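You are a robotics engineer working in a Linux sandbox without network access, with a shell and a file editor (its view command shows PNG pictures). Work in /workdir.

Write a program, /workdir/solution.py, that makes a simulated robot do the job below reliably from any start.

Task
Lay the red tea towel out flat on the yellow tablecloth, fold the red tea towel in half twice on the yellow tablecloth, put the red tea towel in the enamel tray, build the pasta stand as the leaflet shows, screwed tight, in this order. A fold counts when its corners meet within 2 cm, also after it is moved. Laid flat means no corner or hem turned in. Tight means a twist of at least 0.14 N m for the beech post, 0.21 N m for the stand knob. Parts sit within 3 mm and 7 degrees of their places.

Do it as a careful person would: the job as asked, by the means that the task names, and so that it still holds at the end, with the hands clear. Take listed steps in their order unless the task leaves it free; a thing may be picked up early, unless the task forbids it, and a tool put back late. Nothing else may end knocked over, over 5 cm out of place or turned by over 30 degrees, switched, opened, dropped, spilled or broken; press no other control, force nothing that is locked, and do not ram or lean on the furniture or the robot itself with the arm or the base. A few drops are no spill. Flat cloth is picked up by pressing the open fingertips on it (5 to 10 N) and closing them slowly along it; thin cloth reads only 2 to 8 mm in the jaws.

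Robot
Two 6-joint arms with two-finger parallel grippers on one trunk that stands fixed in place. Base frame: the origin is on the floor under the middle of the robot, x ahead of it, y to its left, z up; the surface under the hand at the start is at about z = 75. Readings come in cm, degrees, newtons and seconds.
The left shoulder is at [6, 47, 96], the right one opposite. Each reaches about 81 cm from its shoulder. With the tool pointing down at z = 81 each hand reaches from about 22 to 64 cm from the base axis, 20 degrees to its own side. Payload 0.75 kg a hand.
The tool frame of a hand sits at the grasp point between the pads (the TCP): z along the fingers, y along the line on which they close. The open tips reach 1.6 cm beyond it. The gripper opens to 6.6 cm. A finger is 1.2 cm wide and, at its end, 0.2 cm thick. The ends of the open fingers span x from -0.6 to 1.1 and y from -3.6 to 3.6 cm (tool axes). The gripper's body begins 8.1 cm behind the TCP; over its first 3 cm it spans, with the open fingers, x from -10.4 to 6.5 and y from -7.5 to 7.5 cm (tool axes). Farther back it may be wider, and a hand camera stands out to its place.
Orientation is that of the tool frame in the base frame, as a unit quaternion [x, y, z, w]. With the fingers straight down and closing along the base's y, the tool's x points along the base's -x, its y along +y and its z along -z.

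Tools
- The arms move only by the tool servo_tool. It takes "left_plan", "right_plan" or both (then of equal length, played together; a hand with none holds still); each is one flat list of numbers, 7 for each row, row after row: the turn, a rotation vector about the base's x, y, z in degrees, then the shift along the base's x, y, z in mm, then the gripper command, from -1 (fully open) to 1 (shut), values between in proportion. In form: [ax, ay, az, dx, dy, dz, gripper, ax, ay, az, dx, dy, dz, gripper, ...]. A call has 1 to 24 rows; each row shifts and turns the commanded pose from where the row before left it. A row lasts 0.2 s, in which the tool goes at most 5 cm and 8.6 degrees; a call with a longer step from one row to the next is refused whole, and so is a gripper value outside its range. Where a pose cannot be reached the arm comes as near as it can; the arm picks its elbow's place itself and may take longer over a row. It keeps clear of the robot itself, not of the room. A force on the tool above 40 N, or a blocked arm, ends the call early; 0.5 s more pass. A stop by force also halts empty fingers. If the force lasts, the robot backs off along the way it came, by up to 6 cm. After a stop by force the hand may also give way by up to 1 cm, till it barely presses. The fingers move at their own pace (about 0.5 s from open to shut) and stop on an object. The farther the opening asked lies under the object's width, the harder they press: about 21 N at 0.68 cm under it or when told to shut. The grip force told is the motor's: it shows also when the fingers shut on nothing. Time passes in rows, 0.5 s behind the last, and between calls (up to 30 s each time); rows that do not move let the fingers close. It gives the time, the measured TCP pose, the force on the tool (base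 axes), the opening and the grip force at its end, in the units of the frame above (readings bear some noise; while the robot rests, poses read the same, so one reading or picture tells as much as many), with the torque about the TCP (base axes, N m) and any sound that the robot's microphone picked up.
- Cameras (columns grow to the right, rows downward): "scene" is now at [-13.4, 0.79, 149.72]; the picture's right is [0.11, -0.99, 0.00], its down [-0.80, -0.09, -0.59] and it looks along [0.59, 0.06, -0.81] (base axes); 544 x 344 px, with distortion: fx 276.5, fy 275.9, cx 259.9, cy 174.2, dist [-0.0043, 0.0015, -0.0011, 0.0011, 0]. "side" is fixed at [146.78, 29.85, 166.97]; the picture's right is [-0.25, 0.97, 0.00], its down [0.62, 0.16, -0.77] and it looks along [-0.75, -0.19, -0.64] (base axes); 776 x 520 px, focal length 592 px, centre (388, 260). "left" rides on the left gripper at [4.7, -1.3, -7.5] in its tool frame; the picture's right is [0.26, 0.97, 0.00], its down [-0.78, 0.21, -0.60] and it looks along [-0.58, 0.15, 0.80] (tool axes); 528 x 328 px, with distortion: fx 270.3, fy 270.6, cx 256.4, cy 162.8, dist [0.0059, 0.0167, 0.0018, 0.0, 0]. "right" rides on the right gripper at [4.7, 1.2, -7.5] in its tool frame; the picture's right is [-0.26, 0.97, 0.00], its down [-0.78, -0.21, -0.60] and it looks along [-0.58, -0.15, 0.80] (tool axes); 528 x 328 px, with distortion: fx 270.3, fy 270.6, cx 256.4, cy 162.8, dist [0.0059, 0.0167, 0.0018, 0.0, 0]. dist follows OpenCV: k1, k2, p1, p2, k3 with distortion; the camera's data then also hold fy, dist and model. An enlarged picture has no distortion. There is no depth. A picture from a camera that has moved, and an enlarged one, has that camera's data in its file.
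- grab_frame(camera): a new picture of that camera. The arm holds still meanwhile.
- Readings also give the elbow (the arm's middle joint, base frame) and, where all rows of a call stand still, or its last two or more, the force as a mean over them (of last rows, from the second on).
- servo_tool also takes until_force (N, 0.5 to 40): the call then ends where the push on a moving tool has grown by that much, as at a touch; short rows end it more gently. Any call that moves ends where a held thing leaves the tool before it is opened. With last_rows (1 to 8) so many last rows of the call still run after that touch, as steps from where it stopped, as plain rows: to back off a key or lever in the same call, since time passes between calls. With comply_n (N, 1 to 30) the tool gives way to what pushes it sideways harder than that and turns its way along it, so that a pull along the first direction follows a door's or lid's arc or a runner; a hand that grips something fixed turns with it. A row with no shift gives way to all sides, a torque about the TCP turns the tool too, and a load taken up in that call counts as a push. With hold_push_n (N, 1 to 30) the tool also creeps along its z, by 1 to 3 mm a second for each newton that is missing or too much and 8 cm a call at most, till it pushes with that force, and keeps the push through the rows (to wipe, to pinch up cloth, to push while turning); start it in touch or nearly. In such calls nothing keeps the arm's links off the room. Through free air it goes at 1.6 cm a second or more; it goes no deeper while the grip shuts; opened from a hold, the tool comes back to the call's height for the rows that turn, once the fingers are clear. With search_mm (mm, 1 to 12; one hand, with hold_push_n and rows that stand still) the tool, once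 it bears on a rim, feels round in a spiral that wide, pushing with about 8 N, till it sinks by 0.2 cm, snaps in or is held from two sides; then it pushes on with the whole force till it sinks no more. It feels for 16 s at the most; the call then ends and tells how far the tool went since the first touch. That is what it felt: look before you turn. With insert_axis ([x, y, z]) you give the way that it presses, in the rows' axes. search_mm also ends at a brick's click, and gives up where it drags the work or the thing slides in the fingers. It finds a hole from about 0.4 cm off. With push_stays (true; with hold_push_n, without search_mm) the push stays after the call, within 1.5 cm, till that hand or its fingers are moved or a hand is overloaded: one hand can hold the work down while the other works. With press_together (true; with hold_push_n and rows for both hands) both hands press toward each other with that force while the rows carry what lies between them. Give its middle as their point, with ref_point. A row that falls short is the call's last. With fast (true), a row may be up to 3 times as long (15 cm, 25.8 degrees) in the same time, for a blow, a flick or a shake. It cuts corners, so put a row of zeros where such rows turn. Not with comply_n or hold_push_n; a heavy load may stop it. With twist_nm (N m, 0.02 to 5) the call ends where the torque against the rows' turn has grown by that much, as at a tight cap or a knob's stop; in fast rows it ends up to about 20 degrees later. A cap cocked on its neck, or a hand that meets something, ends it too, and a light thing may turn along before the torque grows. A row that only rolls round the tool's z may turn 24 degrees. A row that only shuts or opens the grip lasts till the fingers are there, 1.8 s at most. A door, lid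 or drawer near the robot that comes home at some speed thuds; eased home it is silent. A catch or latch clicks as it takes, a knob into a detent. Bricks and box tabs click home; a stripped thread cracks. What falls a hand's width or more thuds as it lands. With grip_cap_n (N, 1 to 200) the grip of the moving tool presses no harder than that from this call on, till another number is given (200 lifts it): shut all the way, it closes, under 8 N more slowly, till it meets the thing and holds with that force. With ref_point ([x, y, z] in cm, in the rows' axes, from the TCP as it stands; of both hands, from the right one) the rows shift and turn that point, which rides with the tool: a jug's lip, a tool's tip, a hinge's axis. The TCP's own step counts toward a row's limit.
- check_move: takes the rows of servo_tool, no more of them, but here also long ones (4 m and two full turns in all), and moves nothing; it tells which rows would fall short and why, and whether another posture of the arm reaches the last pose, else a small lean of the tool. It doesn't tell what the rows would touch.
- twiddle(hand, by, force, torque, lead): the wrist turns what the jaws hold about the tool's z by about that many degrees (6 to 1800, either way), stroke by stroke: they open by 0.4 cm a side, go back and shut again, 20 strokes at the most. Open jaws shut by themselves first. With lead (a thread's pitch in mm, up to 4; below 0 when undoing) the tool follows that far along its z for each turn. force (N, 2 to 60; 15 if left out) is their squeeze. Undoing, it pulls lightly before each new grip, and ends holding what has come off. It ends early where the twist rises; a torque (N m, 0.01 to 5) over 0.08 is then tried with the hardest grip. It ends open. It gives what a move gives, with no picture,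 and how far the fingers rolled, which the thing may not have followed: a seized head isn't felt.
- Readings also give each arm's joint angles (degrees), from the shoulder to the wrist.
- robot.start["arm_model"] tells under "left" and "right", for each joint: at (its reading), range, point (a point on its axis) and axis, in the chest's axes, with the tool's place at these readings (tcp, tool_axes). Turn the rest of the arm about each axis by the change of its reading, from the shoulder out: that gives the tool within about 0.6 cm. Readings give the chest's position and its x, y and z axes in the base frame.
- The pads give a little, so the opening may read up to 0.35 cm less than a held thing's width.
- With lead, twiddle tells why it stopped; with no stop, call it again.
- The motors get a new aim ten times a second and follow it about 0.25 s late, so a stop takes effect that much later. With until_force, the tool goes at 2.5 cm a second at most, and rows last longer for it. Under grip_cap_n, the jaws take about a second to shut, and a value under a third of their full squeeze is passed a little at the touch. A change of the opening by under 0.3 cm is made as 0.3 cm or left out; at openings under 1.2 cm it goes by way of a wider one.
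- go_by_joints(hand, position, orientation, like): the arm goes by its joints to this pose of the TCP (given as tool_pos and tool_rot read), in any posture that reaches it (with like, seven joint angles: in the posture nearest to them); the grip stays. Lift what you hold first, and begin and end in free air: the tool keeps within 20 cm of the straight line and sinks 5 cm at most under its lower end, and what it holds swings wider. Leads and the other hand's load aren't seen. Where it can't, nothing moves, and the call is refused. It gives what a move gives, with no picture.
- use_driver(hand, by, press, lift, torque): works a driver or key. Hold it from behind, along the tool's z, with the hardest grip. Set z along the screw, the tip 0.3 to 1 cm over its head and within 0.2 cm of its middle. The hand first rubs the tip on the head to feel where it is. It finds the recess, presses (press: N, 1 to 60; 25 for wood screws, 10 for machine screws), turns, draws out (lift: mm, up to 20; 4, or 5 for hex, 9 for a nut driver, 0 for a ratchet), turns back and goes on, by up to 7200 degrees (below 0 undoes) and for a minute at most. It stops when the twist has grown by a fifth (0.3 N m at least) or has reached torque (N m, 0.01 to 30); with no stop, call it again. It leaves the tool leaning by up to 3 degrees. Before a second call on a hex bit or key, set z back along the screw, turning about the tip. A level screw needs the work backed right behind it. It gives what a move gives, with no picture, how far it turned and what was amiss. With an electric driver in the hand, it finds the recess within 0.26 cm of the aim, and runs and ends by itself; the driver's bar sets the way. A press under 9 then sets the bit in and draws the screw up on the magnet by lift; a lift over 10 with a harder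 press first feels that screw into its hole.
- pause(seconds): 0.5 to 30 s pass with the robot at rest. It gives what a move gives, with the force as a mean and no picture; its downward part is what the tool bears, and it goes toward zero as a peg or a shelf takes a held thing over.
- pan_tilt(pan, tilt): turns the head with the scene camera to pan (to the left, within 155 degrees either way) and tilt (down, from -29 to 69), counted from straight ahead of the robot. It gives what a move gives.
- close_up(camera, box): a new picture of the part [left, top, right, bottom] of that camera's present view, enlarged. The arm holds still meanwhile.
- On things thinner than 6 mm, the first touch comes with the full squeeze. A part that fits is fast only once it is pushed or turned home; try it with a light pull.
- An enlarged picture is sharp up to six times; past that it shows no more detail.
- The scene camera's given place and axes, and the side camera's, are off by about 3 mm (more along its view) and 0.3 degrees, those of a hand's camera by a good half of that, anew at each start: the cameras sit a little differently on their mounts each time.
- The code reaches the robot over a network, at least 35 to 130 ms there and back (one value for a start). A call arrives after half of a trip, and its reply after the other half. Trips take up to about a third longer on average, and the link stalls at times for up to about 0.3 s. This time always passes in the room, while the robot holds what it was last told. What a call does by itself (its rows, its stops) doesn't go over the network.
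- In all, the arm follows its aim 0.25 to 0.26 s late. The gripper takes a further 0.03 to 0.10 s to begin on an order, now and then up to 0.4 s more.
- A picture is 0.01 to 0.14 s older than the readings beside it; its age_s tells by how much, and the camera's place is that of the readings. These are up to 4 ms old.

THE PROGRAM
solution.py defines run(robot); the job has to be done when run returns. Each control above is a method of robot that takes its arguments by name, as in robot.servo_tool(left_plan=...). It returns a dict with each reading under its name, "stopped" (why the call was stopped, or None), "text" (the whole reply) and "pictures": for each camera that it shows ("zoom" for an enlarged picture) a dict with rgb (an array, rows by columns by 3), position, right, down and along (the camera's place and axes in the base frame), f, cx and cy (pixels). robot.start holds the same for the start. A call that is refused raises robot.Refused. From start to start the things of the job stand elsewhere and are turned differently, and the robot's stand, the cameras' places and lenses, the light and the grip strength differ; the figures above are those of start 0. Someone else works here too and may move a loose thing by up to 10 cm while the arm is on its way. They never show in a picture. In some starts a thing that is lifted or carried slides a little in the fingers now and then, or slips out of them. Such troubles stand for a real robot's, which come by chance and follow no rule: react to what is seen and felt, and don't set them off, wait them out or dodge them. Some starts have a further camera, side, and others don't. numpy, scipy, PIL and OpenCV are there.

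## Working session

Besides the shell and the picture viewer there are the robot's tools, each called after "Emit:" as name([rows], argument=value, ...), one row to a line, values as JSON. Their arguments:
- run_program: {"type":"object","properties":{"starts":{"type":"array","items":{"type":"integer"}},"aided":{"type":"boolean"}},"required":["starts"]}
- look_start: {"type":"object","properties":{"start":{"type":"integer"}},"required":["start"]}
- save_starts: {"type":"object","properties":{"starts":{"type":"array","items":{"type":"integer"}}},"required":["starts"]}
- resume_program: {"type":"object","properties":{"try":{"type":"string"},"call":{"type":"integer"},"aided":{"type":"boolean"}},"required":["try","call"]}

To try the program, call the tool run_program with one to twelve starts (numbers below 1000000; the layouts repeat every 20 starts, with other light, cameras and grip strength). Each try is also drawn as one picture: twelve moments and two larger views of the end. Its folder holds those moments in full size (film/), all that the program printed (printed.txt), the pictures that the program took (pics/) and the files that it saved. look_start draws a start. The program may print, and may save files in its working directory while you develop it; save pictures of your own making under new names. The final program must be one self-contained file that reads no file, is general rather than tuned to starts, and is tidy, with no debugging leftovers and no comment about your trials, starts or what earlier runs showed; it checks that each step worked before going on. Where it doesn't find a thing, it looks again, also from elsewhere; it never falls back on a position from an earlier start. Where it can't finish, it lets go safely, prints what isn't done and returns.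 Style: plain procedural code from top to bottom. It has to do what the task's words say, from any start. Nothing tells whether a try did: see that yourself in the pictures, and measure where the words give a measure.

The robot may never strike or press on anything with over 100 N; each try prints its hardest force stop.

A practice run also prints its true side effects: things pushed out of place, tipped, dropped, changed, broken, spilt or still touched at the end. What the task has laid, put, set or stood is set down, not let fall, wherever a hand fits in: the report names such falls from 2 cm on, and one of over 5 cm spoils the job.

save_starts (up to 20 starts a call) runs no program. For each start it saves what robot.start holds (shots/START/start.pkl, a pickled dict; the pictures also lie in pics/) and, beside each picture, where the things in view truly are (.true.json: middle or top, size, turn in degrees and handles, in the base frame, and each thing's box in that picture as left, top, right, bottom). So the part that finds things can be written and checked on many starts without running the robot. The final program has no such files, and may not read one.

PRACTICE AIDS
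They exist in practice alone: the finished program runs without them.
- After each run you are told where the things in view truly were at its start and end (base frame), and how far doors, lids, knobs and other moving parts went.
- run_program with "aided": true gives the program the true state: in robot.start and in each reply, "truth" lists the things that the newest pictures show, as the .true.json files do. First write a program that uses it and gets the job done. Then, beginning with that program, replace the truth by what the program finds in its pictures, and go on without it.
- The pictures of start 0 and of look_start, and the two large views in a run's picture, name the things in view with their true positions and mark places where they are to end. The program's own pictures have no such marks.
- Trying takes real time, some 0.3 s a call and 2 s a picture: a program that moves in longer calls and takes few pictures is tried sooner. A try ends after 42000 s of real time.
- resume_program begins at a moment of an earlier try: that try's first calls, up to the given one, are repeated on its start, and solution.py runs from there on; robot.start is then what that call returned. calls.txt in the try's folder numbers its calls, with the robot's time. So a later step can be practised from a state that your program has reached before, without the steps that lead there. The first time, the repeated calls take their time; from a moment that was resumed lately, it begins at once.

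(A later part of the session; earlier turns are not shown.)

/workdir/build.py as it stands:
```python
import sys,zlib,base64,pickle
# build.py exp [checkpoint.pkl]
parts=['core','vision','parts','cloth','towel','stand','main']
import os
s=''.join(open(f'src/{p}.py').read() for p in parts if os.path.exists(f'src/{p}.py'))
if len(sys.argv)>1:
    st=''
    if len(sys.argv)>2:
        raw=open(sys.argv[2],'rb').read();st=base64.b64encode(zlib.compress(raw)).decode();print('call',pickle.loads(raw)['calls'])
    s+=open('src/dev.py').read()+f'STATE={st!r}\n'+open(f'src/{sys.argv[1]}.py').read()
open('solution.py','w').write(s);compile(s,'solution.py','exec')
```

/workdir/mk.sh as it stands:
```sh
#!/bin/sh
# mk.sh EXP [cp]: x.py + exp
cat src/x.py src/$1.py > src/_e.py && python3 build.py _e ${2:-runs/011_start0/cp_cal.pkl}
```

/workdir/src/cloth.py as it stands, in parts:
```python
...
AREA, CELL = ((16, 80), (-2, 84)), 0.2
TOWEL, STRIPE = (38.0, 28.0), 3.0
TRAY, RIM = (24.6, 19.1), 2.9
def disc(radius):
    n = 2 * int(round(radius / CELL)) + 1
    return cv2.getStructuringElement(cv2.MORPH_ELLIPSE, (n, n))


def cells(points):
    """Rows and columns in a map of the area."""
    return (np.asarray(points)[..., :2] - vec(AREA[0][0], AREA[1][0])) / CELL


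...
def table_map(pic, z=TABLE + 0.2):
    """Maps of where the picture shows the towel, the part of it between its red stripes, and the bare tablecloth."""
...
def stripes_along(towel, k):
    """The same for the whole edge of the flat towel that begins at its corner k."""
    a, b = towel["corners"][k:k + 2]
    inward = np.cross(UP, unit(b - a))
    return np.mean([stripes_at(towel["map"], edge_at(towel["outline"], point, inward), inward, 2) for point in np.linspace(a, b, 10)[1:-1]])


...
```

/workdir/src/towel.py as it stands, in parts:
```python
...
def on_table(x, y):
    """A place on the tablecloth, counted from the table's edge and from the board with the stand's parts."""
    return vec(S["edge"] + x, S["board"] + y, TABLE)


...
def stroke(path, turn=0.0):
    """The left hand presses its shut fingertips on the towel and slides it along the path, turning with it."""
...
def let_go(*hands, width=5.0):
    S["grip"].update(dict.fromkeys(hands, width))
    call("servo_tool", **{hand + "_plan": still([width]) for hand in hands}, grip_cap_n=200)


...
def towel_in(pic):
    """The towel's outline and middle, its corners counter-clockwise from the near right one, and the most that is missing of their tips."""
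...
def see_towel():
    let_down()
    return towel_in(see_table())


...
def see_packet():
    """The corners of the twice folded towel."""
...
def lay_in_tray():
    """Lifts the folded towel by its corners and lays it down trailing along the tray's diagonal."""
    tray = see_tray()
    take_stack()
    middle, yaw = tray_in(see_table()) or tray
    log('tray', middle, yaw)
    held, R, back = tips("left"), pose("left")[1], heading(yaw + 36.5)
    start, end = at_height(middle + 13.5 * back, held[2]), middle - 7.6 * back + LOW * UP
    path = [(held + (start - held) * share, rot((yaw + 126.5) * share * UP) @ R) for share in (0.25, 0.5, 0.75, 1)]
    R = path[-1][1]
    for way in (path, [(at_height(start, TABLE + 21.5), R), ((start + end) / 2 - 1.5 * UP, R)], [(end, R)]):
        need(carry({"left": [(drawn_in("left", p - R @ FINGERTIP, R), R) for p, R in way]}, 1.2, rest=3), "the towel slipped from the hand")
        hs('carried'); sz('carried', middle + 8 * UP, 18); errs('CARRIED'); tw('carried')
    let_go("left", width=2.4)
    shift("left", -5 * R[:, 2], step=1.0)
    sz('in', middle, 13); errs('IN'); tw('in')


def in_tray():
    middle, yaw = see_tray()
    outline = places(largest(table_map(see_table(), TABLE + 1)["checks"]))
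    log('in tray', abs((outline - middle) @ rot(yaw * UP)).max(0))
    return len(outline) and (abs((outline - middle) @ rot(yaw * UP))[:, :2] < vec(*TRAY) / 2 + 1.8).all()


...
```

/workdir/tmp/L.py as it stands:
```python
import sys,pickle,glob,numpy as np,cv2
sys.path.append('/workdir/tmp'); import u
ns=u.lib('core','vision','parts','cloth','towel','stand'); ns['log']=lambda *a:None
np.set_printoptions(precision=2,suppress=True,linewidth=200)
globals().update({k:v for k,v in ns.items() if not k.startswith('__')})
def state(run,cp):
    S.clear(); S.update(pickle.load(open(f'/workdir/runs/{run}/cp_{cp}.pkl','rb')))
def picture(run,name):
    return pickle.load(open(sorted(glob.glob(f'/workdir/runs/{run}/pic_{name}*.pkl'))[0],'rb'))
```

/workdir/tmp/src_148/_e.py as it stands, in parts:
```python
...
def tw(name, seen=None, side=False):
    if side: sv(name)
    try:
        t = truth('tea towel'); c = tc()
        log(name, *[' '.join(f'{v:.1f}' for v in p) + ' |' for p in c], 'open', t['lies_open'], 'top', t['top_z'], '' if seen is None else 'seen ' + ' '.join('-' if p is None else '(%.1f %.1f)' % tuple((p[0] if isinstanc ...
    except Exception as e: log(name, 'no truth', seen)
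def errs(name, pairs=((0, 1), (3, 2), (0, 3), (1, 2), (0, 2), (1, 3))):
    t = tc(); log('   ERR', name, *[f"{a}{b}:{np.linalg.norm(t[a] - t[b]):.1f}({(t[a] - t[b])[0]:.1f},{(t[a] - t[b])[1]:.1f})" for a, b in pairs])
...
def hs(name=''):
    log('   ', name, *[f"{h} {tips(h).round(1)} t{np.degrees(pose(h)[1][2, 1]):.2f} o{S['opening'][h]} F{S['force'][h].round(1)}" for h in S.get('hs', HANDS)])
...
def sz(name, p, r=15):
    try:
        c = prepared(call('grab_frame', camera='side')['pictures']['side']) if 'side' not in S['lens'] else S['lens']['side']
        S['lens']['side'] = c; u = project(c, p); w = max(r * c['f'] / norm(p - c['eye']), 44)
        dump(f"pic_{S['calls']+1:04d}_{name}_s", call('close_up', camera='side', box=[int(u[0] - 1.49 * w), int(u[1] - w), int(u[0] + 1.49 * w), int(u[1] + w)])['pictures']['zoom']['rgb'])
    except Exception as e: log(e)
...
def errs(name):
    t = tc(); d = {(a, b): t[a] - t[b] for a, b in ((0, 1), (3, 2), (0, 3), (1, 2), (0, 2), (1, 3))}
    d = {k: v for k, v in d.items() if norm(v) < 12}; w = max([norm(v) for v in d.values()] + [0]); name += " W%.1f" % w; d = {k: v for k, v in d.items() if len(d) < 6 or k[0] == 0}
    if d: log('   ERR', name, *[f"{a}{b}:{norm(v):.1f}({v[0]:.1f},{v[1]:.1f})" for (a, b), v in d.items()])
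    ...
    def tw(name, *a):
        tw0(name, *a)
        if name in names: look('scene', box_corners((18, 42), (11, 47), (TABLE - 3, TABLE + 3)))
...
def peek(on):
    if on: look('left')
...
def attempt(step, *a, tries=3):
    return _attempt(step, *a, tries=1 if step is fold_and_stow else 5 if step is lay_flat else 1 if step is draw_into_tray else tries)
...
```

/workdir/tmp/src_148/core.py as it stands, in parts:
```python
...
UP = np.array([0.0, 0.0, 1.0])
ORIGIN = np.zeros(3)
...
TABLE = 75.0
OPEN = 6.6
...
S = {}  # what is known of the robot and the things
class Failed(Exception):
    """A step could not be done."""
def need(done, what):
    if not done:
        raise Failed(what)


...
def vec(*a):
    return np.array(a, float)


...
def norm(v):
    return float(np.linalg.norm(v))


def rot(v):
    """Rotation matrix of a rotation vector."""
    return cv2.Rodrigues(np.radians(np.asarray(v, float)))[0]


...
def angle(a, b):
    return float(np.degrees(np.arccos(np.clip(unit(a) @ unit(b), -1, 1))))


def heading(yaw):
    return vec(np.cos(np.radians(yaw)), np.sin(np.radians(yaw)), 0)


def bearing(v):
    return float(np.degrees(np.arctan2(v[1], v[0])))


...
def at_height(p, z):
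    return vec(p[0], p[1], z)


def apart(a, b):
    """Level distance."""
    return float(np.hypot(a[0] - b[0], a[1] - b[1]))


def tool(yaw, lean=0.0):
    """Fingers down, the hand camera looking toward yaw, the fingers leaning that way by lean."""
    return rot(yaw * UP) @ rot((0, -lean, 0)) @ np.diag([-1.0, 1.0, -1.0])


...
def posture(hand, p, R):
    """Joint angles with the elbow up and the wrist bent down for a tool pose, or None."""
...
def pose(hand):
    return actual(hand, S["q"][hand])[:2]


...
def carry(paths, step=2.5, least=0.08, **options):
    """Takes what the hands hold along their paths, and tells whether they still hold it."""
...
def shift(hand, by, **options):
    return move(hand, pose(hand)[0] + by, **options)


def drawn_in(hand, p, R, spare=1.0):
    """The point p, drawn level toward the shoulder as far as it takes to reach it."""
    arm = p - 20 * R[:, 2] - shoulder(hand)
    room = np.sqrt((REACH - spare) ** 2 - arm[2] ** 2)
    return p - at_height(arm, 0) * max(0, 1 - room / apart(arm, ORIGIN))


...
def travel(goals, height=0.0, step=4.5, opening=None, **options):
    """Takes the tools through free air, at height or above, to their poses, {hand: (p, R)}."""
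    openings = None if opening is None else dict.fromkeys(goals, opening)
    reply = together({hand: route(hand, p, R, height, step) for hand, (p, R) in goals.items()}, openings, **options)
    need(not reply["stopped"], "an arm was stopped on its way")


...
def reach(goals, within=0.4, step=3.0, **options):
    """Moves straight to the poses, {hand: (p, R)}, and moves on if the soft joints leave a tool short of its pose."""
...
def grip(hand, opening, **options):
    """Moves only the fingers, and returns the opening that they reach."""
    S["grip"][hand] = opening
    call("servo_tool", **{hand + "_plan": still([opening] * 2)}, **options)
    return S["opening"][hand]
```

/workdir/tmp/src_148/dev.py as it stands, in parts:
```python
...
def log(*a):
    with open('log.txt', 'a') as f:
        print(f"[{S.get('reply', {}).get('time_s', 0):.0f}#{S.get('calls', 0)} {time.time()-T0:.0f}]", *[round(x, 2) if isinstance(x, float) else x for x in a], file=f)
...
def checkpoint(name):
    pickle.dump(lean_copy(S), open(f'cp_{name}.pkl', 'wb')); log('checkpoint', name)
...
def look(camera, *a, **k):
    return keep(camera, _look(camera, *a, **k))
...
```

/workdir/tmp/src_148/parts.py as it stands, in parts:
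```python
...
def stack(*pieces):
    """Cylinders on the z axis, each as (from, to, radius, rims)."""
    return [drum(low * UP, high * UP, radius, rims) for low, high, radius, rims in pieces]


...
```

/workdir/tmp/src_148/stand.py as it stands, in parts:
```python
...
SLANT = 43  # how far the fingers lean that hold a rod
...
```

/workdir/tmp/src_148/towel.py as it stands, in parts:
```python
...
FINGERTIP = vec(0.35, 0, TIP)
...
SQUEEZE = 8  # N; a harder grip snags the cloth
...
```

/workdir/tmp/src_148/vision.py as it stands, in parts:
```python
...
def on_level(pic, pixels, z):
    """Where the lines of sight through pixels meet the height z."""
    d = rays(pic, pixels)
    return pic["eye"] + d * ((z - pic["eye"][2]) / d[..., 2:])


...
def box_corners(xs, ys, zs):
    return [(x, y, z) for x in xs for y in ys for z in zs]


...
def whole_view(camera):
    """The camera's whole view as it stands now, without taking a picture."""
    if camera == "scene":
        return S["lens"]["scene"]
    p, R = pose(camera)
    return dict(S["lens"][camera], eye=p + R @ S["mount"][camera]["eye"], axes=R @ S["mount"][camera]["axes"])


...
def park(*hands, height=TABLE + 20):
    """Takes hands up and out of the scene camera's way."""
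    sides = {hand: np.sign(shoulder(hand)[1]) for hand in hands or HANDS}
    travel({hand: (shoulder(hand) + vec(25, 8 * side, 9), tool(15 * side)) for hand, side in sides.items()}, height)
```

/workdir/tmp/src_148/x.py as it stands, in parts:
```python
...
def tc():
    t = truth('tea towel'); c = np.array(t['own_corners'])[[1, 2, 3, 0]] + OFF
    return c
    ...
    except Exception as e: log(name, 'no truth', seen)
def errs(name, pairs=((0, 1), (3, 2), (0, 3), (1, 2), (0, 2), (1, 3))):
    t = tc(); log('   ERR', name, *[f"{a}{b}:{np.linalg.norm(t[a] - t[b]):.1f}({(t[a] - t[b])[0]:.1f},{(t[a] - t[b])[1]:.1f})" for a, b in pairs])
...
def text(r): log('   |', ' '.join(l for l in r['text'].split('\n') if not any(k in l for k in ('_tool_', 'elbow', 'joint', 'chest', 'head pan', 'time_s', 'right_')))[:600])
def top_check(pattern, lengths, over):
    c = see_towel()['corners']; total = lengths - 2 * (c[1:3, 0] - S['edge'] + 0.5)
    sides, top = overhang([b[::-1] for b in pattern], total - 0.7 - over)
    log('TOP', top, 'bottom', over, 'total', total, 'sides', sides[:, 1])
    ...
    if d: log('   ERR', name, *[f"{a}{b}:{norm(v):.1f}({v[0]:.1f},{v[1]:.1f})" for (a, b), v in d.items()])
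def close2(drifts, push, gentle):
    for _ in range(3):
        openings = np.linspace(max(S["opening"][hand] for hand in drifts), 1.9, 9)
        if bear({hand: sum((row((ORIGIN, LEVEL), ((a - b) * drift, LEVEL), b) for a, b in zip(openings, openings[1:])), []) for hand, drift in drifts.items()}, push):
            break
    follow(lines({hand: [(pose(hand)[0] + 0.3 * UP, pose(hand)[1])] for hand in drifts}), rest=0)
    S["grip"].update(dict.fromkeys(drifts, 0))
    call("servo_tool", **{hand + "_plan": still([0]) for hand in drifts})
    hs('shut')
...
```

```bash
cd /workdir && cat > tmp/e25b.py <<'E'
import sys; sys.path.append('tmp'); from ed import F
with F('cloth') as f:
    f.rep('(-2, 84))', '(-2, 88))')
    f.fn('free_area', '''
def step_in(m, tint, axis, box):
    """Where along that axis within the box a tint rises the most."""
    seen = cv2.erode((m["shown"] & ~m["towel"]).astype(np.uint8), disc(1.0)) > 0
    (top, left), (bottom, right) = cells(box).astype(int)
    steps = (cv2.Sobel(cv2.GaussianBlur(tint, (0, 0), 1.5), -1, axis, 1 - axis) * seen)[top:bottom, left:right]
    return box[0][axis] + CELL * np.argmax(steps.mean(1 - axis))


def free_area(m):
    """Where the table begins along x, and where the board with the stand's parts ends along y."""
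    _, bluer, lighter = m["tints"]
    return step_in(m, lighter, 0, ((17, 8), (30, 60))) + 0.3, step_in(m, lighter / 3 - bluer, 1, ((30, -1), (56, 20))) + 0.3
''')
with F('towel') as f:
    f.fn('from_above', '''
def from_above(point, yaw):
    """A picture of the left hand's camera from straight over point, looking on toward yaw."""
    R = tool(yaw, -22)
    travel({"left": (point + 30 * UP - R @ S["mount"]["left"]["eye"], R)}, TABLE + 8, opening=OPEN, rest=3)
    return look("left")
''')
    f.rep('m = from_above(corner + 2 * beside + (half - 5) * inward - 7 * heading(yaw), yaw)', 'm = table_map(from_above(corner + 2 * beside + (half - 5) * inward - 7 * heading(yaw), yaw), corner[2] + 0.3)')
    f.fn('see_side', '')
    f.fn('overhang', '')
    f.fn('slide_to_side', '''
def slide_to_side():
    """Slides the folded towel to the table's left side, its four corners ahead, till they stand out over it; returns where to take them."""
    for _ in range(5):
        pic = from_above(on_table(-2, 58), 0)
        m = table_map(pic, TABLE)
        side = S.setdefault("side", step_in(m, m["tints"][1], 1, (on_table(3, 55), (S["edge"] + 18, AREA[1][1] - 1, TABLE))))
        corners = towel_in(pic)["corners"] if m["towel"].sum() * CELL ** 2 > 150 else see_packet()
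        yaw = bearing(corners[3] - corners[0])
        tip = corners[0] + (TOWEL[0] / 2 - 0.2) * heading(yaw)
        start, end = tip - (OVERHANG + 1.4) * heading(yaw + DIAGONAL), vec(S["edge"] + 8.5, side - 1.2, TABLE)
        log('overhang', side, 'tip', tip, 'yaw', yaw, end - start)
        if abs(tip[1] - side - OVERHANG) < 1.2 and abs(start[0] - end[0]) < 3:
            return vec(tip[0] + 1.6, side + 1.6, TABLE - 0.6)
        back = max(start[1] - end[1], 0) * heading(90)
        stroke(np.linspace(start, end, 3) - back, np.clip(66 - yaw, -apart(start, end), apart(start, end)))
    raise Failed("the towel's corners do not stand out over the table's side")
''')
    f.fn('take_stack', '''
def take_stack():
    """The left hand takes the four corners by their faces, one finger under them, and lifts the towel till it hangs from them."""
    point, before = slide_to_side(), vec(-6, 1.5, 0)
    for yaw in range(20, 70, 2):
        R = rot(-75 * heading(yaw)) @ tool(yaw)
        if posture("left", point + vec(0, 1.2, -1.2) - R @ FINGERTIP, R) is not None:
            break
    travel({"left": (point + before - R @ FINGERTIP, R)}, TABLE + 16, opening=OPEN)
    log('yaw', yaw); hs('before'); sz('before', point, 12); peek(True)
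    reach({"left": (point - R @ FINGERTIP, R)}, 0.3, 1.2)
    hs('round'); sz('round', point, 12); peek(True); tw('round')
    if grip("left", 0, grip_cap_n=SQUEEZE) < 0.15:
        let_go("left", width=OPEN)
        shift("left", before)
        raise Failed("the hand did not get hold of the towel's corners")
    hs('clamped'); sz('clamped', point, 12); peek(True); errs('CLAMPED')
    path = [(point + vec(0, -back, up), rot(-dip * heading(10)) @ R) for back, up, dip in ((0, 3, 10), (2, 9, DIP), (7, 25, DIP))]
    need(carry({"left": [(p - R @ FINGERTIP, R) for p, R in path]}, 1.5), "the towel slipped from the hand")
    hs('hangs'); sz('hangs', point + 10 * UP, 18); errs('HANGS'); tw('hangs')
''')
    f.rep('AZIMUTH, DIP, LOW = -62, 42, 1.8', 'DIAGONAL, DIP, LOW = 36.5, 42, 1.8')
    f.rep('heading(yaw + 36.5)\n    start, end', 'heading(yaw + DIAGONAL)\n    start, end')
    f.rep('(yaw + 126.5)', '(yaw + 114)')
    f.rep('''    attempt(slide_to_side)
    checkpoint('side')
''', '')
E
python3 tmp/e25b.py; cd tmp; cat > sd.py <<'E'
from L import *
state('148_start120','cal')
def hand_pts(o):
    P=[(x,s*(o/2+y),z) for s in (-1,1) for x,y,z in [(0.85,0.2,1.6),(-0.15,0.2,1.6),(1.4,1.4,-1.2),(-1.1,1.4,-1.2),(1.9,2.2,-3),(-1.8,2.2,-3),(-3,3,-6.2),(2.9,2.6,-4.6)]]
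    P=np.array(P); P=np.vstack([np.linspace(a,b,8) for s in (P[:8],P[8:]) for a in s for b in s])
    for bx in (((-3,3),(-7.7,7.7),(-10,-7)),((-10.8,-3),(-2.6,2.6),(-14,-7.5)),((3,6.6),(-2.6,2.6),(-10,-6.8))):
        c=np.array(box_corners(*bx),float); P=np.vstack([P,*[np.linspace(a,b,12) for a in c for b in c]])
    return P
for side in (70.6,75.6,80.6):
    point=vec(31,side+1.6,74.4)
    for yaw in range(20,70,2):
        R=rot(-75*heading(yaw))@tool(yaw)
        if posture('left',point+vec(0,1.2,-1.2)-R@FINGERTIP,R) is not None: break
    print(side,yaw-90,*[None if q is None else q.round(0) for q in (posture('left',point+d-R@FINGERTIP,R) for d in (ORIGIN,vec(-6,1.5,0),vec(-6,1.5,16)))])
    for dip in (42,50,58):
      out=[]
      for low in (1.8,2.6):
        R2=rot(114*UP)@rot(-dip*heading(10))@R; p=-7.6*heading(36.5)+low*UP-R2@FINGERTIP
        W=p+hand_pts(2.4)@R2.T; d=np.maximum(abs(W[:,0])-12.3,abs(W[:,1])-9.55)
        out.append((low,(W[(d>-0.9)&(d<0.2),2].min()-2.9).round(1),W[d>0,2].min().round(1)))
      print('   ',dip,'finger dip',round(90-angle(R2[:,2],-UP)),'plane',round(min(angle(R2[:,1],UP),angle(R2[:,1],-UP))),np.array(out).tolist())
E
python3 sd.py
```

```text
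70.6 -68 [-69.  63.  80.  45. 101. -68.] [-77.  63.  81.  38. 103. -72.] [-77.  40.  89.  41. 115. -62.]
    42 finger dip -26 plane 27 [[1.8, -13.5, -10.6], [2.6, -12.7, -9.8]]
    50 finger dip -34 plane 35 [[1.8, -14.0, -10.9], [2.6, -13.2, -10.1]]
    58 finger dip -42 plane 43 [[1.8, -14.3, -12.4], [2.6, -13.5, -11.6]]
75.6 -50 [-76.  63.  80.  54.  96. -63.] [-84.  64.  79.  48. 100. -66.] [-84.  41.  87.  51. 110. -55.]
    42 finger dip -22 plane 30 [[1.8, -12.4, -10.3], [2.6, -11.6, -9.5]]
    50 finger dip -28 plane 38 [[1.8, -13.6, -11.9], [2.6, -12.8, -11.1]]
    58 finger dip -35 plane 45 [[1.8, -14.6, -13.7], [2.6, -13.8, -12.9]]
80.6 -34 [-81.  63.  80.  63.  91. -60.] [-89.  64.  77.  57.  95. -61.] [-89.  42.  86.  60. 103. -49.]
    42 finger dip -15 plane 33 [[1.8, -7.6, -9.7], [2.6, -6.8, -8.9]]
    50 finger dip -20 plane 41 [[1.8, -8.5, -11.7], [2.6, -7.7, -10.9]]
    58 finger dip -26 plane 48 [[1.8, -13.4, -13.5], [2.6, -12.6, -12.7]]
```

```bash
cd /workdir && sed -i 's/rot(-dip \* heading(10))/rot(dip * heading(10))/' src/towel.py && cd tmp && sed -i 's/rot(-dip\*/rot(dip*/; s/(42,50,58)/(30,36,42,50)/' sd.py && python3 sd.py
```

```text
70.6 -68 [-69.  63.  80.  45. 101. -68.] [-77.  63.  81.  38. 103. -72.] [-77.  40.  89.  41. 115. -62.]
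    30 finger dip 44 plane 45 [[1.8, -0.8, 2.0], [2.6, -0.0, 2.8]]
    36 finger dip 50 plane 51 [[1.8, -0.3, 3.0], [2.6, 0.5, 3.8]]
    42 finger dip 56 plane 57 [[1.8, 0.1, 3.5], [2.6, 0.9, 4.3]]
    50 finger dip 63 plane 65 [[1.8, 0.6, 4.3], [2.6, 1.4, 5.1]]
75.6 -50 [-76.  63.  80.  54.  96. -63.] [-84.  64.  79.  48. 100. -66.] [-84.  41.  87.  51. 110. -55.]
    30 finger dip 40 plane 44 [[1.8, -1.4, 1.1], [2.6, -0.6, 1.9]]
    36 finger dip 45 plane 49 [[1.8, -1.0, 2.0], [2.6, -0.2, 2.8]]
    42 finger dip 49 plane 55 [[1.8, -0.7, 2.5], [2.6, 0.1, 3.3]]
    50 finger dip 54 plane 63 [[1.8, -0.2, 3.1], [2.6, 0.6, 3.9]]
80.6 -34 [-81.  63.  80.  63.  91. -60.] [-89.  64.  77.  57.  95. -61.] [-89.  42.  86.  60. 103. -49.]
    30 finger dip 34 plane 42 [[1.8, -1.8, -0.1], [2.6, -1.0, 0.7]]
    36 finger dip 37 plane 47 [[1.8, -1.6, 0.7], [2.6, -0.8, 1.5]]
    42 finger dip 40 plane 53 [[1.8, -1.3, 1.4], [2.6, -0.5, 2.2]]
    50 finger dip 43 plane 61 [[1.8, -0.9, 2.2], [2.6, -0.1, 3.0]]
```

```bash
cd /workdir && cat > tmp/e25c.py <<'E'
import sys; sys.path.append('tmp'); from ed import F
with F('towel') as f:
    f.rep('DIAGONAL, DIP, LOW = 36.5, 42, 1.8', 'DIAGONAL, DIP = 36.5, 48')
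    f.rep('middle - 7.6 * back + LOW * UP', 'middle - 7.2 * back + (0.8 + angle(R[:, 2], -UP) / 20) * UP')
with F('x') as f:
    f.fn('top_check','') if 0 else None
s=open('src/x.py').read(); i=s.index('def top_check'); j=s.index('def close2'); k=s.index('def errs',j)
open('src/x.py','w').write(s[:i]+s[k:])
E
python3 tmp/e25c.py; cat > src/t4.py <<'E'
LIMIT = 4200
def build_stand(): pass
K = START % 20 + 10 * (START // 20 % 2)
SQUEEZE = (8, 12)[K % 2]
_attempt = attempt
def attempt(step, *a, tries=3):
    if step is fold_and_stow:
        log('VARIANT', SQUEEZE)
        for k in range(2):
            try: step(); log('PASS ok')
            except Failed as e: log('PASS failed', e)
            errs('PASS')
        return
    return _attempt(step, *a, tries=7 if step is lay_flat else tries)
_checkpoint = checkpoint
def checkpoint(name): _checkpoint(name + 'b' * (S.get('leeway', 0) > 0.05))
_overlap = overlap
def overlap(corner, inward, beside, fold):
    c, short, over = r = _overlap(corner, inward, beside, fold)
    t = tc(); t = t[np.argsort(np.linalg.norm(t - c, axis=1))[:2 * fold]] if S['leeway'] > 0.05 else t[np.linalg.norm(t - c, axis=1) < 9]
    if S['leeway'] > 0.05 or fold == 1: t = t[np.argsort(t[:, 2])]
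    if len(t): log('OVERLAP %d short %4.1f over %4.1f' % (fold, short, over), 'in', ((t - c) @ inward).round(1), 'side', ((t - c) @ beside).round(1), 'z', (t - c)[:, 2].round(1), 'W%.1f' % max(norm(a - b) for a in t for b in t))
    return r
_even_up = even_up
def even_up(*a):
    log('EVEN', a, _even_up(*a)); return True
E
./mk.sh t4; cat > tmp/d4.py <<'E'
exec(open('/workdir/tmp/dry.py').read())
VERB=int(sys.argv[1]); DY=float(sys.argv[2])
S.update(edge=22.3,board=11.5+DY,leeway=0,stripes={1:1,2:1},reply=st)
W=dict(c=vec(40,27+DY,75),yaw=3,size=(28,19),tray=(vec(55.8,59.7+DY,75),0),g=2.0)
def look_(cam,*a,**k):
    pic=dict(whole_view(cam)); pic['covers']=[]; w,h=pic['size'].astype(int)
    P=on_level(pic,np.stack(np.meshgrid(np.arange(w),np.arange(h)),-1).astype(float),75.2)
    im=np.zeros((h,w,3)); im[:]=(120,115,110); im[(P[...,0]>22.3)&(P[...,1]<75.6+DY)]=(220,195,125)
    L=(P-W['c'])@rot(W['yaw']*UP); on=(abs(L[...,:2])<vec(*W['size'])/2).all(-1)
    n=(((L[...,0]+W['size'][0]/2-W['g']+.75)%3<1.5)*1.+((W['size'][1]/2-L[...,1]-W['g']+.75)%3<1.5))[...,None]
    im[on]=(vec(225,200,185)+n*vec(-12,-60,-57))[on]; pic['rgb']=im.astype(np.uint8)
    return {k:v for k,v in pic.items() if not isinstance(k,tuple)}
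no=lambda *a,**k:0
_st=stroke
def stroke_(path,turn=0):
    _st(path,turn); W['c']=path[-1]+rot(turn*UP)@(W['c']-path[0]); W['yaw']+=turn
_jog=jog
def jog_(*a): _jog(*a); W['g']-=.8
_ov=ns['_overlap']
def ov(*a): r=_ov(*a); print('overlap',r); return r
ns.update(look=look_,tw=no,errs=no,press=no,bear=no,stroke=stroke_,jog=jog_,overlap=ov,tray_in=lambda p:W['tray'],log=print,peek=no)
park()
E=ns['_even_up']
print(E(3,0,1)); W['g']=1.5; print(E(2,1,1))
W.update(c=vec(34.5,24+DY,75),size=(14.4,19),g=2.0); print(E(3,2,2))
ns['lay_in_tray']()
W.update(c=vec(39,50+DY,75),yaw=5,size=(19,14.4),g=2.0,tray=(vec(39,50+DY,75),5)); print(E(0,3,2,0.4),in_tray())
W.update(c=vec(44,28+DY,75),yaw=5,size=(38,28),g=0); print([np.angle(stripes_along(see_towel(),k))/2/np.pi*3 for k in (1,2)])
E
python3 tmp/d4.py 1 0 | cut -c1-170; python3 tmp/d4.py 0 5 | tail -12;  python3 tmp/d4.py 0 -5 | tail -12
```

```text
call 52
travel left 15 maxstep 7.0 lo [-18. -18.  89.   0.  86.  -6.] hi [ 29.   1. 111.   2.  91.  29.] [ 31.3  55.  103.3]
travel right 15 maxstep 5.0 lo [-18. -18.  55.   0.  88.  -4.] hi [ 54.  29. 111.   1.  96.  54.] [ 30.7 -54.7 103.5]
travel left 13 maxstep 6.0 lo [-28. -18. 111.   2.  62.  -6.] hi [-18.  -8. 125.   2.  86.  -5.] [31.3 59.9 91.3]
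travel right 13 maxstep 7.0 lo [-18. -18.  99.   1.  70. -11.] hi [ 60.  13. 111.   1.  88.  -4.] [ 26.  -12.1  91.5]
travel left 12 maxstep 7.0 lo [-28.  -8. 112.   2.  62.  -5.] hi [ 45.  -0. 125.  19.  83.  42.] [21.9 22.5 94.9]
overlap (array([25.56, 35.67, 75.  ]), np.float64(1.9579612588187425), -0.10526138950488573)
travel left 7 maxstep 10.0 lo [ 32.  -1. 112.   3.  32.  -2.] hi [ 45.   6. 141.  19.  83.  42.] [27.8 33.7 78.5]
pat left 5 maxstep 2.0 lo [ 32.   6. 141.   3.  26.  -3.] hi [ 32.  11. 142.   3.  32.  -2.] [27.5 33.9 75.9]
pat left 5 maxstep 2.0 lo [ 31.   8. 142.   3.  25.  -3.] hi [ 32.  11. 144.   3.  28.  -3.] [26.7 34.7 75.9]
travel left 7 maxstep 10.0 lo [ 31.  -3. 112.   3.  31.  -3.] hi [ 44.   4. 144.  19.  83.  41.] [22.  22.6 94.9]
overlap (array([25.56, 35.65, 75.  ]), np.float64(1.9350611098151274), -0.11664437025324403)
travel left 8 maxstep 9.0 lo [ 24.  -1. 112.  10.  33.  18.] hi [ 44.   4. 140.  19.  83.  41.] [29.6 34.4 79.5]
edge off left -0.08101913666518017 103
travel left 8 maxstep 9.0 lo [ 28.  -0. 112.  10.  30.  21.] hi [ 44.   8. 138.  19.  83.  41.] [22.  22.6 94.9]
overlap (array([25.56, 35.67, 75.  ]), np.float64(1.1624367947155982), -0.08249542800813714)
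travel left 8 maxstep 9.0 lo [ 24.  -1. 112.  10.  33.  18.] hi [ 44.   4. 140.  19.  83.  41.] [29.6 34.5 79.5]
edge off left -0.058936154013365355 101
travel left 8 maxstep 9.0 lo [ 28.  -0. 112.  10.  30.  21.] hi [ 44.   8. 139.  19.  83.  41.] [22.  22.6 94.9]
overlap (array([25.56, 35.65, 75.  ]), np.float64(0.3463238968182921), -0.11664437025324403)
True
travel left 11 maxstep 7.0 lo [-28.  -8. 112.   2.  62.  -5.] hi [ 44.  -0. 125.  19.  83.  41.] [31.3 59.9 91.3]
travel left 12 maxstep 6.0 lo [-28.  -8.  54.   2.  62.  -5.] hi [ 25.  38. 125.  13. 106.  27.] [46.3 23.9 94.9]
overlap (array([53.44, 37.17, 75.  ]), np.float64(1.4914260938070623), -0.11965058901702719)
travel left 8 maxstep 8.0 lo [15. 32. 54.  3. 55.  0.] hi [ 25.  38.  90.  13. 106.  27.] [51.4 34.9 78.5]
pat left 5 maxstep 1.0 lo [14. 35. 89.  3. 51. -0.] hi [15. 38. 90.  3. 55.  0.] [51.7 35.2 75.9]
pat left 5 maxstep 1.0 lo [13. 38. 88.  3. 51. -1.] hi [14. 39. 89.  3. 53. -0.] [52.4 36.1 75.9]
travel left 8 maxstep 8.0 lo [13. 33. 56.  3. 55. -1.] hi [ 25.  37.  87.  13. 105.  27.] [45.9 23.9 94.9]
overlap (array([53.42, 37.12, 75.  ]), np.float64(1.4330103359513653), -0.17342715505892414)
travel left 8 maxstep 9.0 lo [12. 28. 56.  9. 51.  9.] hi [ 25.  37.  97.  13. 105.  27.] [49.5 35.5 79.5]
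edge off left -0.2132412416654682 105
travel left 8 maxstep 9.0 lo [14. 29. 56.  8. 50. 11.] hi [ 25.  37.  95.  13. 105.  27.] [45.9 23.9 94.9]
overlap (array([53.43, 37.17, 75.  ]), np.float64(0.6751685224063676), -0.11965058901702719)
True
travel left 12 maxstep 6.0 lo [-28.  -8.  56.   2.  62.  -5.] hi [ 25.  37. 125.  13. 105.  27.] [31.3 59.9 91.3]
travel left 14 maxstep 8.0 lo [-28.  -8. 117.   2.  58.  -5.] hi [ 25.  -4. 125.  26.  62. 103.] [35.2 25.  94.9]
overlap (array([26.93, 33.13, 75.  ]), np.float64(1.990033909390939), 0.227540044479019)
travel left 14 maxstep 9.0 lo [ 25.  -4. 117.   3.  34.  -3.] hi [ 35.   9. 136.  26.  58. 103.] [29.1 31.1 78.5]
pat left 5 maxstep 2.0 lo [ 35.   9. 136.   3.  28.  -3.] hi [ 35.  14. 137.   3.  34.  -3.] [28.8 31.3 75.9]
pat left 5 maxstep 1.0 lo [ 35.  11. 137.   3.  27.  -3.] hi [ 35.  14. 139.   3.  30.  -3.] [28.  32.1 75.9]
travel left 14 maxstep 9.0 lo [ 25.  -4. 117.   3.  33.  -3.] hi [ 34.   7. 139.  26.  58. 103.] [34.9 25.1 94.9]
overlap (array([26.93, 33.14, 75.  ]), np.float64(1.974553493148818), 0.21867492457750615)
travel left 8 maxstep 9.0 lo [ 25.  -4. 117.  -5.  33. 103.] hi [ 41.   6. 138.  26.  58. 158.] [28.4 29.7 79.5]
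edge off left -0.043888958043485804 100
travel left 8 maxstep 9.0 lo [ 25.  -4. 117.  -5.  31. 103.] hi [ 37.  10. 136.  26.  58. 154.] [35.  25.1 94.9]
overlap (array([26.94, 33.14, 75.  ]), np.float64(1.1716903323562449), 0.20980980467595778)
travel left 8 maxstep 9.0 lo [ 25.  -4. 117.  -5.  33. 103.] hi [ 41.   5. 138.  26.  58. 158.] [28.3 29.7 79.5]
edge off left -0.05447127781291278 99
travel left 8 maxstep 9.0 lo [ 25.  -4. 117.  -5.  31. 103.] hi [ 38.   9. 136.  26.  58. 154.] [35.  25.1 94.9]
overlap (array([26.93, 33.14, 75.  ]), np.float64(0.39416748237489685), 0.2186749245775026)
True
travel left 13 maxstep 9.0 lo [-28.  -8. 117.   2.  58.  -5.] hi [ 25.  -4. 125.  26.  62. 103.] [31.3 59.9 91.3]
tray (array([55.8, 59.7, 75. ]), 0)
travel left 6 maxstep 8.0 lo [-46.  -8. 114. -14.  62. -44.] hi [-28.  -1. 125.   2.  83.  -5.] [21.  70.7 94.9]
travel left 6 maxstep 8.0 lo [-46.  -8. 114. -14.  62. -44.] hi [-28.  -1. 125.   2.  83.  -5.] [31.3 59.9 91.3]
packet [14.56 19.12]
overhang 75.7 tip [27.21 32.96 75.  ] yaw 91.28964403841121 [-0.64 46.99  0.  ]
travel left 12 maxstep 7.0 lo [-28.  -8. 125.   2.  40.  -5.] hi [ 38.  12. 127.   3.  62.   9.] [31.4 27.5 79.7]
vacated 0.0
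stroke left 28 maxstep 2.0 lo [ -9.  11. 127.   3.  25. -50.] hi [ 38.  19. 143.   3.  32.   9.] [31.1 51.  75.7]
stroke left 28 maxstep 2.0 lo [ -48.   12.  117.    2.   25. -101.] hi [ -9.  25. 142.   3.  38. -50.] [30.8 74.5 75.7]
travel left 9 maxstep 8.0 lo [ -48.   -1.  114.  -14.   42. -101.] hi [-46.  21. 116.   2.  83. -44.] [21.  70.7 94.9]
overhang 75.7 tip [28.97 81.47 75.  ] yaw 67.94279017466322 [ 0.1  -0.29  0.  ]
travel left 13 maxstep 8.0 lo [-85.  -1.  79. -14.  83. -65.] hi [-46.  64. 114.  51. 110. -44.] [24.6 78.8 74.4]
yaw 42
take_stack left 7 maxstep 1.0 lo [-85.  63.  79.  48.  96. -65.] hi [-78.  64.  81.  54. 100. -63.] [30.6 77.3 74.4]
take_stack left 23 maxstep 5.0 lo [-78.  -5.  81.  41.  57. -78.] hi [-68.  63. 118.  54.  96. -55.] [30.6 70.3 99.4]
tray [55.8 59.7 75. ] 0
lay_in_tray left 31 maxstep 11.0 lo [-68.  -8.  41. -36.  32. -55.] hi [ -8.  44. 118.  43.  88. 129.] [61.4 67.1 99.4]
lay_in_tray left 14 maxstep 5.0 lo [ -8.  39.  41. -39.  70. 129.] hi [ -2.  47.  73. -36.  88. 151.] [58.3 61.6 87.1]
lay_in_tray left 13 maxstep 3.0 lo [ -2.  36.  73. -44.  57. 151.] hi [  6.  39. 100. -39.  70. 172.] [50.  55.4 77.7]
shift left 6 maxstep 1.0 lo [  6.  32.  99. -44.  57. 170.] hi [ 10.  37. 100. -40.  63. 172.] [50.  52.3 81.6]
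travel left 21 maxstep 9.0 lo [-28.  -8.  99. -40.  62.  -5.] hi [ 10.  32. 125.   2.  64. 170.] [31.3 59.9 91.3]
overlap (array([31.01, 42.32, 75.4 ]), np.float64(0.2755605996427527), -0.932478958880278)
travel left 8 maxstep 9.0 lo [-13. -12. 124.  -1.  34. -10.] hi [  5.   7. 138.   3.  89.  -9.] [33.  44.6 78.9]
pat left 5 maxstep 2.0 lo [  5.   7. 138.   3.  28.  -9.] hi [  6.  12. 139.   3.  34.  -8.] [32.7 44.3 76.3]
pat left 5 maxstep 1.0 lo [  6.   9. 139.   3.  28.  -8.] hi [  8.  12. 140.   3.  30.  -6.] [32.  43.5 76.3]
travel left 8 maxstep 9.0 lo [-12. -10. 122.  -1.  33. -10.] hi [  8.   7. 140.   3.  89.  -6.] [26.  52.1 95.3]
overlap (array([31.01, 42.32, 75.4 ]), np.float64(0.2761155109408794), -0.932478958880278)
tray (array([39., 50., 75.]), 5)
in tray [9.1  7.65 0.  ]
True True
[np.float64(-1.0419643746086886), np.float64(-0.018147317091908064)]
packet [14.6  19.09]
overhang 80.7 tip [26.78 38.05 75.  ] yaw 94.34655001372194 [-0.5  46.67  0.  ]
vacated 0.0
overhang 80.7 tip [29.35 86.19 75.  ] yaw 64.6498507622512 [0.11 0.08 0.  ]
yaw 58
tray [55.8 64.7 75. ] 0
overlap (array([31.08, 47.25, 75.4 ]), np.float64(0.2884526181635988), -0.9260341265905154)
overlap (array([31.1 , 47.25, 75.4 ]), np.float64(0.29133583799834695), -0.9260341265905154)
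tray (array([39., 55., 75.]), 5)
in tray [9.28 7.7  0.  ]
True True
[np.float64(-1.0433488781680782), np.float64(0.008654154558559108)]
packet [14.62 19.1 ]
overhang 70.7 tip [26.86 28.04 75.  ] yaw 94.041396381755 [-0.55 46.71  0.  ]
vacated 0.0
overhang 70.7 tip [29.32 76.19 75.  ] yaw 64.97922971493048 [0.1  0.07 0.  ]
yaw 24
tray [55.8 54.7 75. ] 0
overlap (array([31.05, 37.28, 75.4 ]), np.float64(0.28171460081554756), -0.9278406106721171)
overlap (array([31.07, 37.28, 75.4 ]), np.float64(0.2879923455894212), -0.9278406106721242)
tray (array([39., 45., 75.]), 5)
in tray [9.2  7.56 0.  ]
True True
[np.float64(-1.0529028632185486), np.float64(-0.034915071170853795)]
```

```bash
cd /workdir && cat > tmp/e25d.py <<'E'
import sys; sys.path.append('tmp'); from ed import F
with F('towel') as f:
    f.rep('pose("left")[1], heading(yaw + DIAGONAL)', 'pose("left")[1], -heading(yaw + DIAGONAL)')
    f.rep('''    path = [(held + (start - held) * share, rot((yaw + 114) * share * UP) @ R) for share in (0.25, 0.5, 0.75, 1)]
    R = path[-1][1]
    for way in (path, [(at_height(start, TABLE + 21.5), R), ((start + end) / 2 - 1.5 * UP, R)], [(end, R)]):
        need(carry({"left": [(drawn_in("left", p - R @ FINGERTIP, R), R) for p, R in way]}, 1.2, rest=3), "the towel slipped from the hand")
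''', '''    R = rot((yaw - SLANT) * UP) @ R
    for way in ([start], [at_height(start, TABLE + 21.5), (start + end) / 2 - 1.5 * UP], [end]):
        need(carry({"left": [(p - R @ FINGERTIP, R) for p in way]}, 1.2, rest=3), "the towel slipped from the hand")
''')
    f.rep('np.clip(66 - yaw', 'np.clip(SLANT - yaw')
    f.rep('DIAGONAL, DIP = 36.5, 48', 'DIAGONAL, SLANT, DIP = 36.5, 66, 48')
    f.rep('(on_table(33.5, TOWEL[1] + 10.7 + TRAY[1] / 2), 0)', '(on_table(31.5, TOWEL[1] + 10.5 + TRAY[0] / 2), 90)')
    f.rep('even_up, 0, 3, 2, 0.4', 'even_up, 2, 1, 2, 0.4')
E
python3 tmp/e25d.py; ./mk.sh t4; sed -i 's/tray=(vec(55.8,59.7+DY,75),0)/tray=(vec(53.8,62.3+DY,75),90)/; s/E(0,3,2,0.4)/E(2,1,2,0.4)/' tmp/d4.py; python3 tmp/d4.py 1 0 | cut -c1-170 | tail -32;  python3 tmp/d4.py 1 5 | grep -E "lay_in|take_st|True"; for s in 125 127; do grep -n -B7 "did not come along" runs/148_start$s/log.txt | cut -c1-200 | head -30; done
```

```text
call 52
pat left 5 maxstep 2.0 lo [ 35.   9. 136.   3.  28.  -3.] hi [ 35.  14. 137.   3.  34.  -3.] [28.8 31.3 75.9]
pat left 5 maxstep 1.0 lo [ 35.  11. 137.   3.  27.  -3.] hi [ 35.  14. 139.   3.  30.  -3.] [28.  32.1 75.9]
travel left 14 maxstep 9.0 lo [ 25.  -4. 117.   3.  33.  -3.] hi [ 34.   7. 139.  26.  58. 103.] [34.9 25.1 94.9]
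overlap (array([26.93, 33.14, 75.  ]), np.float64(1.974553493148818), 0.21867492457750615)
travel left 8 maxstep 9.0 lo [ 25.  -4. 117.  -5.  33. 103.] hi [ 41.   6. 138.  26.  58. 158.] [28.4 29.7 79.5]
edge off left -0.043888958043485804 100
travel left 8 maxstep 9.0 lo [ 25.  -4. 117.  -5.  31. 103.] hi [ 37.  10. 136.  26.  58. 154.] [35.  25.1 94.9]
overlap (array([26.94, 33.14, 75.  ]), np.float64(1.1716903323562449), 0.20980980467595778)
travel left 8 maxstep 9.0 lo [ 25.  -4. 117.  -5.  33. 103.] hi [ 41.   5. 138.  26.  58. 158.] [28.3 29.7 79.5]
edge off left -0.05447127781291278 99
travel left 8 maxstep 9.0 lo [ 25.  -4. 117.  -5.  31. 103.] hi [ 38.   9. 136.  26.  58. 154.] [35.  25.1 94.9]
overlap (array([26.93, 33.14, 75.  ]), np.float64(0.39416748237489685), 0.2186749245775026)
True
travel left 13 maxstep 9.0 lo [-28.  -8. 117.   2.  58.  -5.] hi [ 25.  -4. 125.  26.  62. 103.] [31.3 59.9 91.3]
tray (array([53.8, 62.3, 75. ]), 90)
travel left 6 maxstep 8.0 lo [-46.  -8. 114. -14.  62. -44.] hi [-28.  -1. 125.   2.  83.  -5.] [21.  70.7 94.9]
travel left 6 maxstep 8.0 lo [-46.  -8. 114. -14.  62. -44.] hi [-28.  -1. 125.   2.  83.  -5.] [31.3 59.9 91.3]
packet [14.56 19.12]
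overhang 75.7 tip [27.21 32.96 75.  ] yaw 91.28964403841121 [-0.64 46.99  0.  ]
travel left 12 maxstep 7.0 lo [-28.  -8. 125.   2.  40.  -5.] hi [ 37.  12. 127.   3.  62.  20.] [31.4 27.5 79.7]
vacated 0.0
stroke left 27 maxstep 3.0 lo [ -9.  11. 127.   3.  25. -50.] hi [ 38.  19. 143.   3.  32.  20.] [31.1 51.  75.7]
stroke left 28 maxstep 3.0 lo [ -49.   12.  117.    2.   25. -112.] hi [ -9.  25. 142.   3.  37. -50.] [30.8 74.5 75.7]
travel left 10 maxstep 9.0 lo [ -49.   -1.  114.  -14.   42. -112.] hi [-46.  21. 117.   2.  83. -44.] [21.  70.7 94.9]
overhang 75.7 tip [31.74 81.54 75.  ] yaw 45.58685381312981 [ 0.01 -0.2   0.  ]
travel left 13 maxstep 9.0 lo [-83.  -1.  80. -14.  83. -64.] hi [-46.  64. 114.  54. 107. -44.] [27.3 78.8 74.4]
yaw 44
take_stack left 7 maxstep 1.0 lo [-83.  64.  80.  52.  94. -64.] hi [-75.  64.  81.  58.  97. -62.] [33.3 77.3 74.4]
take_stack left 23 maxstep 5.0 lo [-75.  -4.  81.  44.  55. -77.] hi [-64.  64. 117.  58.  94. -53.] [33.3 70.3 99.4]
tray [53.8 62.3 75. ] 90
lay_in_tray left 30 maxstep 7.0 lo [-64.  -8.  89. -22.  30. -53.] hi [  1.  15. 119.  45.  71.  86.] [61.8 51.4 99.4]
lay_in_tray left 16 maxstep 2.0 lo [-12.  15.  89. -34.  13.  86.] hi [  1.  17. 113. -22.  41.  93.] [55.7 59.8 87.1]
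True
True
True
take_stack left 7 maxstep 1.0 lo [-88.  63.  79.  61.  87. -60.] hi [-80.  64.  82.  67.  92. -59.] [33.  82.3 74.4]
take_stack left 23 maxstep 4.0 lo [-80.  -2.  82.  58.  54. -91.] hi [-72.  63. 119.  70.  87. -59.] [33.  75.3 99.4]
lay_in_tray left 31 maxstep 16.0 lo [-72.  -9.  93. -49.  13. -63.] hi [  1.  17. 126.  61.  65. 112.] [61.8 56.4 99.4]
lay_in_tray left 16 maxstep 5.0 lo [-12.  17.  93. -91.  21. 112.] hi [  1.  20. 115. -49.  40. 153.] [55.7 64.8 87.4]
lay_in_tray left 13 maxstep 6.0 lo [ -28.   20.  115. -155.   19.  153.] hi [-12.  31. 123. -91.  24. 172.] [49.4 73.2 78.3]
True True
201-[459#255 771] packet [17.04 21.6 ]
202-[459#255 771]    ERR now W10.0 01:3.6(-0.6,-3.6,0.0) 32:7.8(4.9,-4.9,3.5) 12:8.6(-8.6,-0.2,-0.6) 02:10.0(-9.2,-3.8,-0.6)
203-[459#256 772] rim [0.04, 0.253, 0.258]
204-[459#256 772] tray (array([46.25, 60.7 , 75.  ]), np.float64(0.0))
205-[462#258 775] vacated 0.0
206-[482#265 800] rim [0.04, 0.259, 0.075]
207-[482#265 800] tray (array([52.95, 27.67, 75.  ]), np.float64(92.2311782836914))
208:[482#265 800] AGAIN the tray did not come along
--
250-[541#298 916] AGAIN the tray has been moved
251-[544#300 919] rim [0.04, 0.031]
252-[548#302 922] rim [0.04, 0.063, 0.106]
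253-[548#302 922] tray (array([50.24, 28.93, 75.  ]), np.float64(1.4688034057617188))
254-[552#304 925] vacated 9.04
255-[566#311 952] rim [0.04, 0.076, 0.108]
256-[566#311 952] tray (array([41.1 , 43.48, 75.  ]), np.float64(4.369735622406006))
257:[566#311 952] AGAIN the tray did not come along
258-[566#312 953] rim [0.04, 0.075, 0.108]
259-[566#312 953] tray (array([41.09, 43.48, 75.  ]), np.float64(4.369736099243164))
260-[570#314 956] vacated 4.52
261-[579#320 967] rim [0.04, 0.097, 0.109]
262-[579#320 967] tray (array([40.77, 45.87, 75.  ]), np.float64(3.5099308013916017))
263:[579#320 967] FAILED the tray did not come along
236-[542#319 926] packet [14.65 21.16]
237-[542#319 926]    ERR now W3.8 01:3.1(-0.4,-3.1,-0.1) 03:2.8(-2.0,-1.4,-1.3) 02:3.8(-2.5,-2.2,-1.9)
238-[542#320 927] rim [0.04, 0.272, 0.272]
239-[542#320 927] tray (array([46.31, 59.15, 75.  ]), np.float64(-0.9093795418739319))
240-[545#322 930] vacated 0.0
241-[564#329 948] rim [0.04, 0.263, 0.267]
242-[564#329 948] tray (array([53.5 , 26.61, 75.  ]), np.float64(91.6846923828125))
243:[564#329 948] AGAIN the tray did not come alongTraceback (most recent call last):
  File "/workdir/tmp/d4.py", line 26, in <module>
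    ns['lay_in_tray']()
    ~~~~~~~~~~~~~~~~~^^
  File "s", line 1883, in lay_in_tray
  File "s", line 292, in carry
  File "s", line 285, in lines
Failed: the left arm does not reach [49.0, 68.0, 79.0]
```

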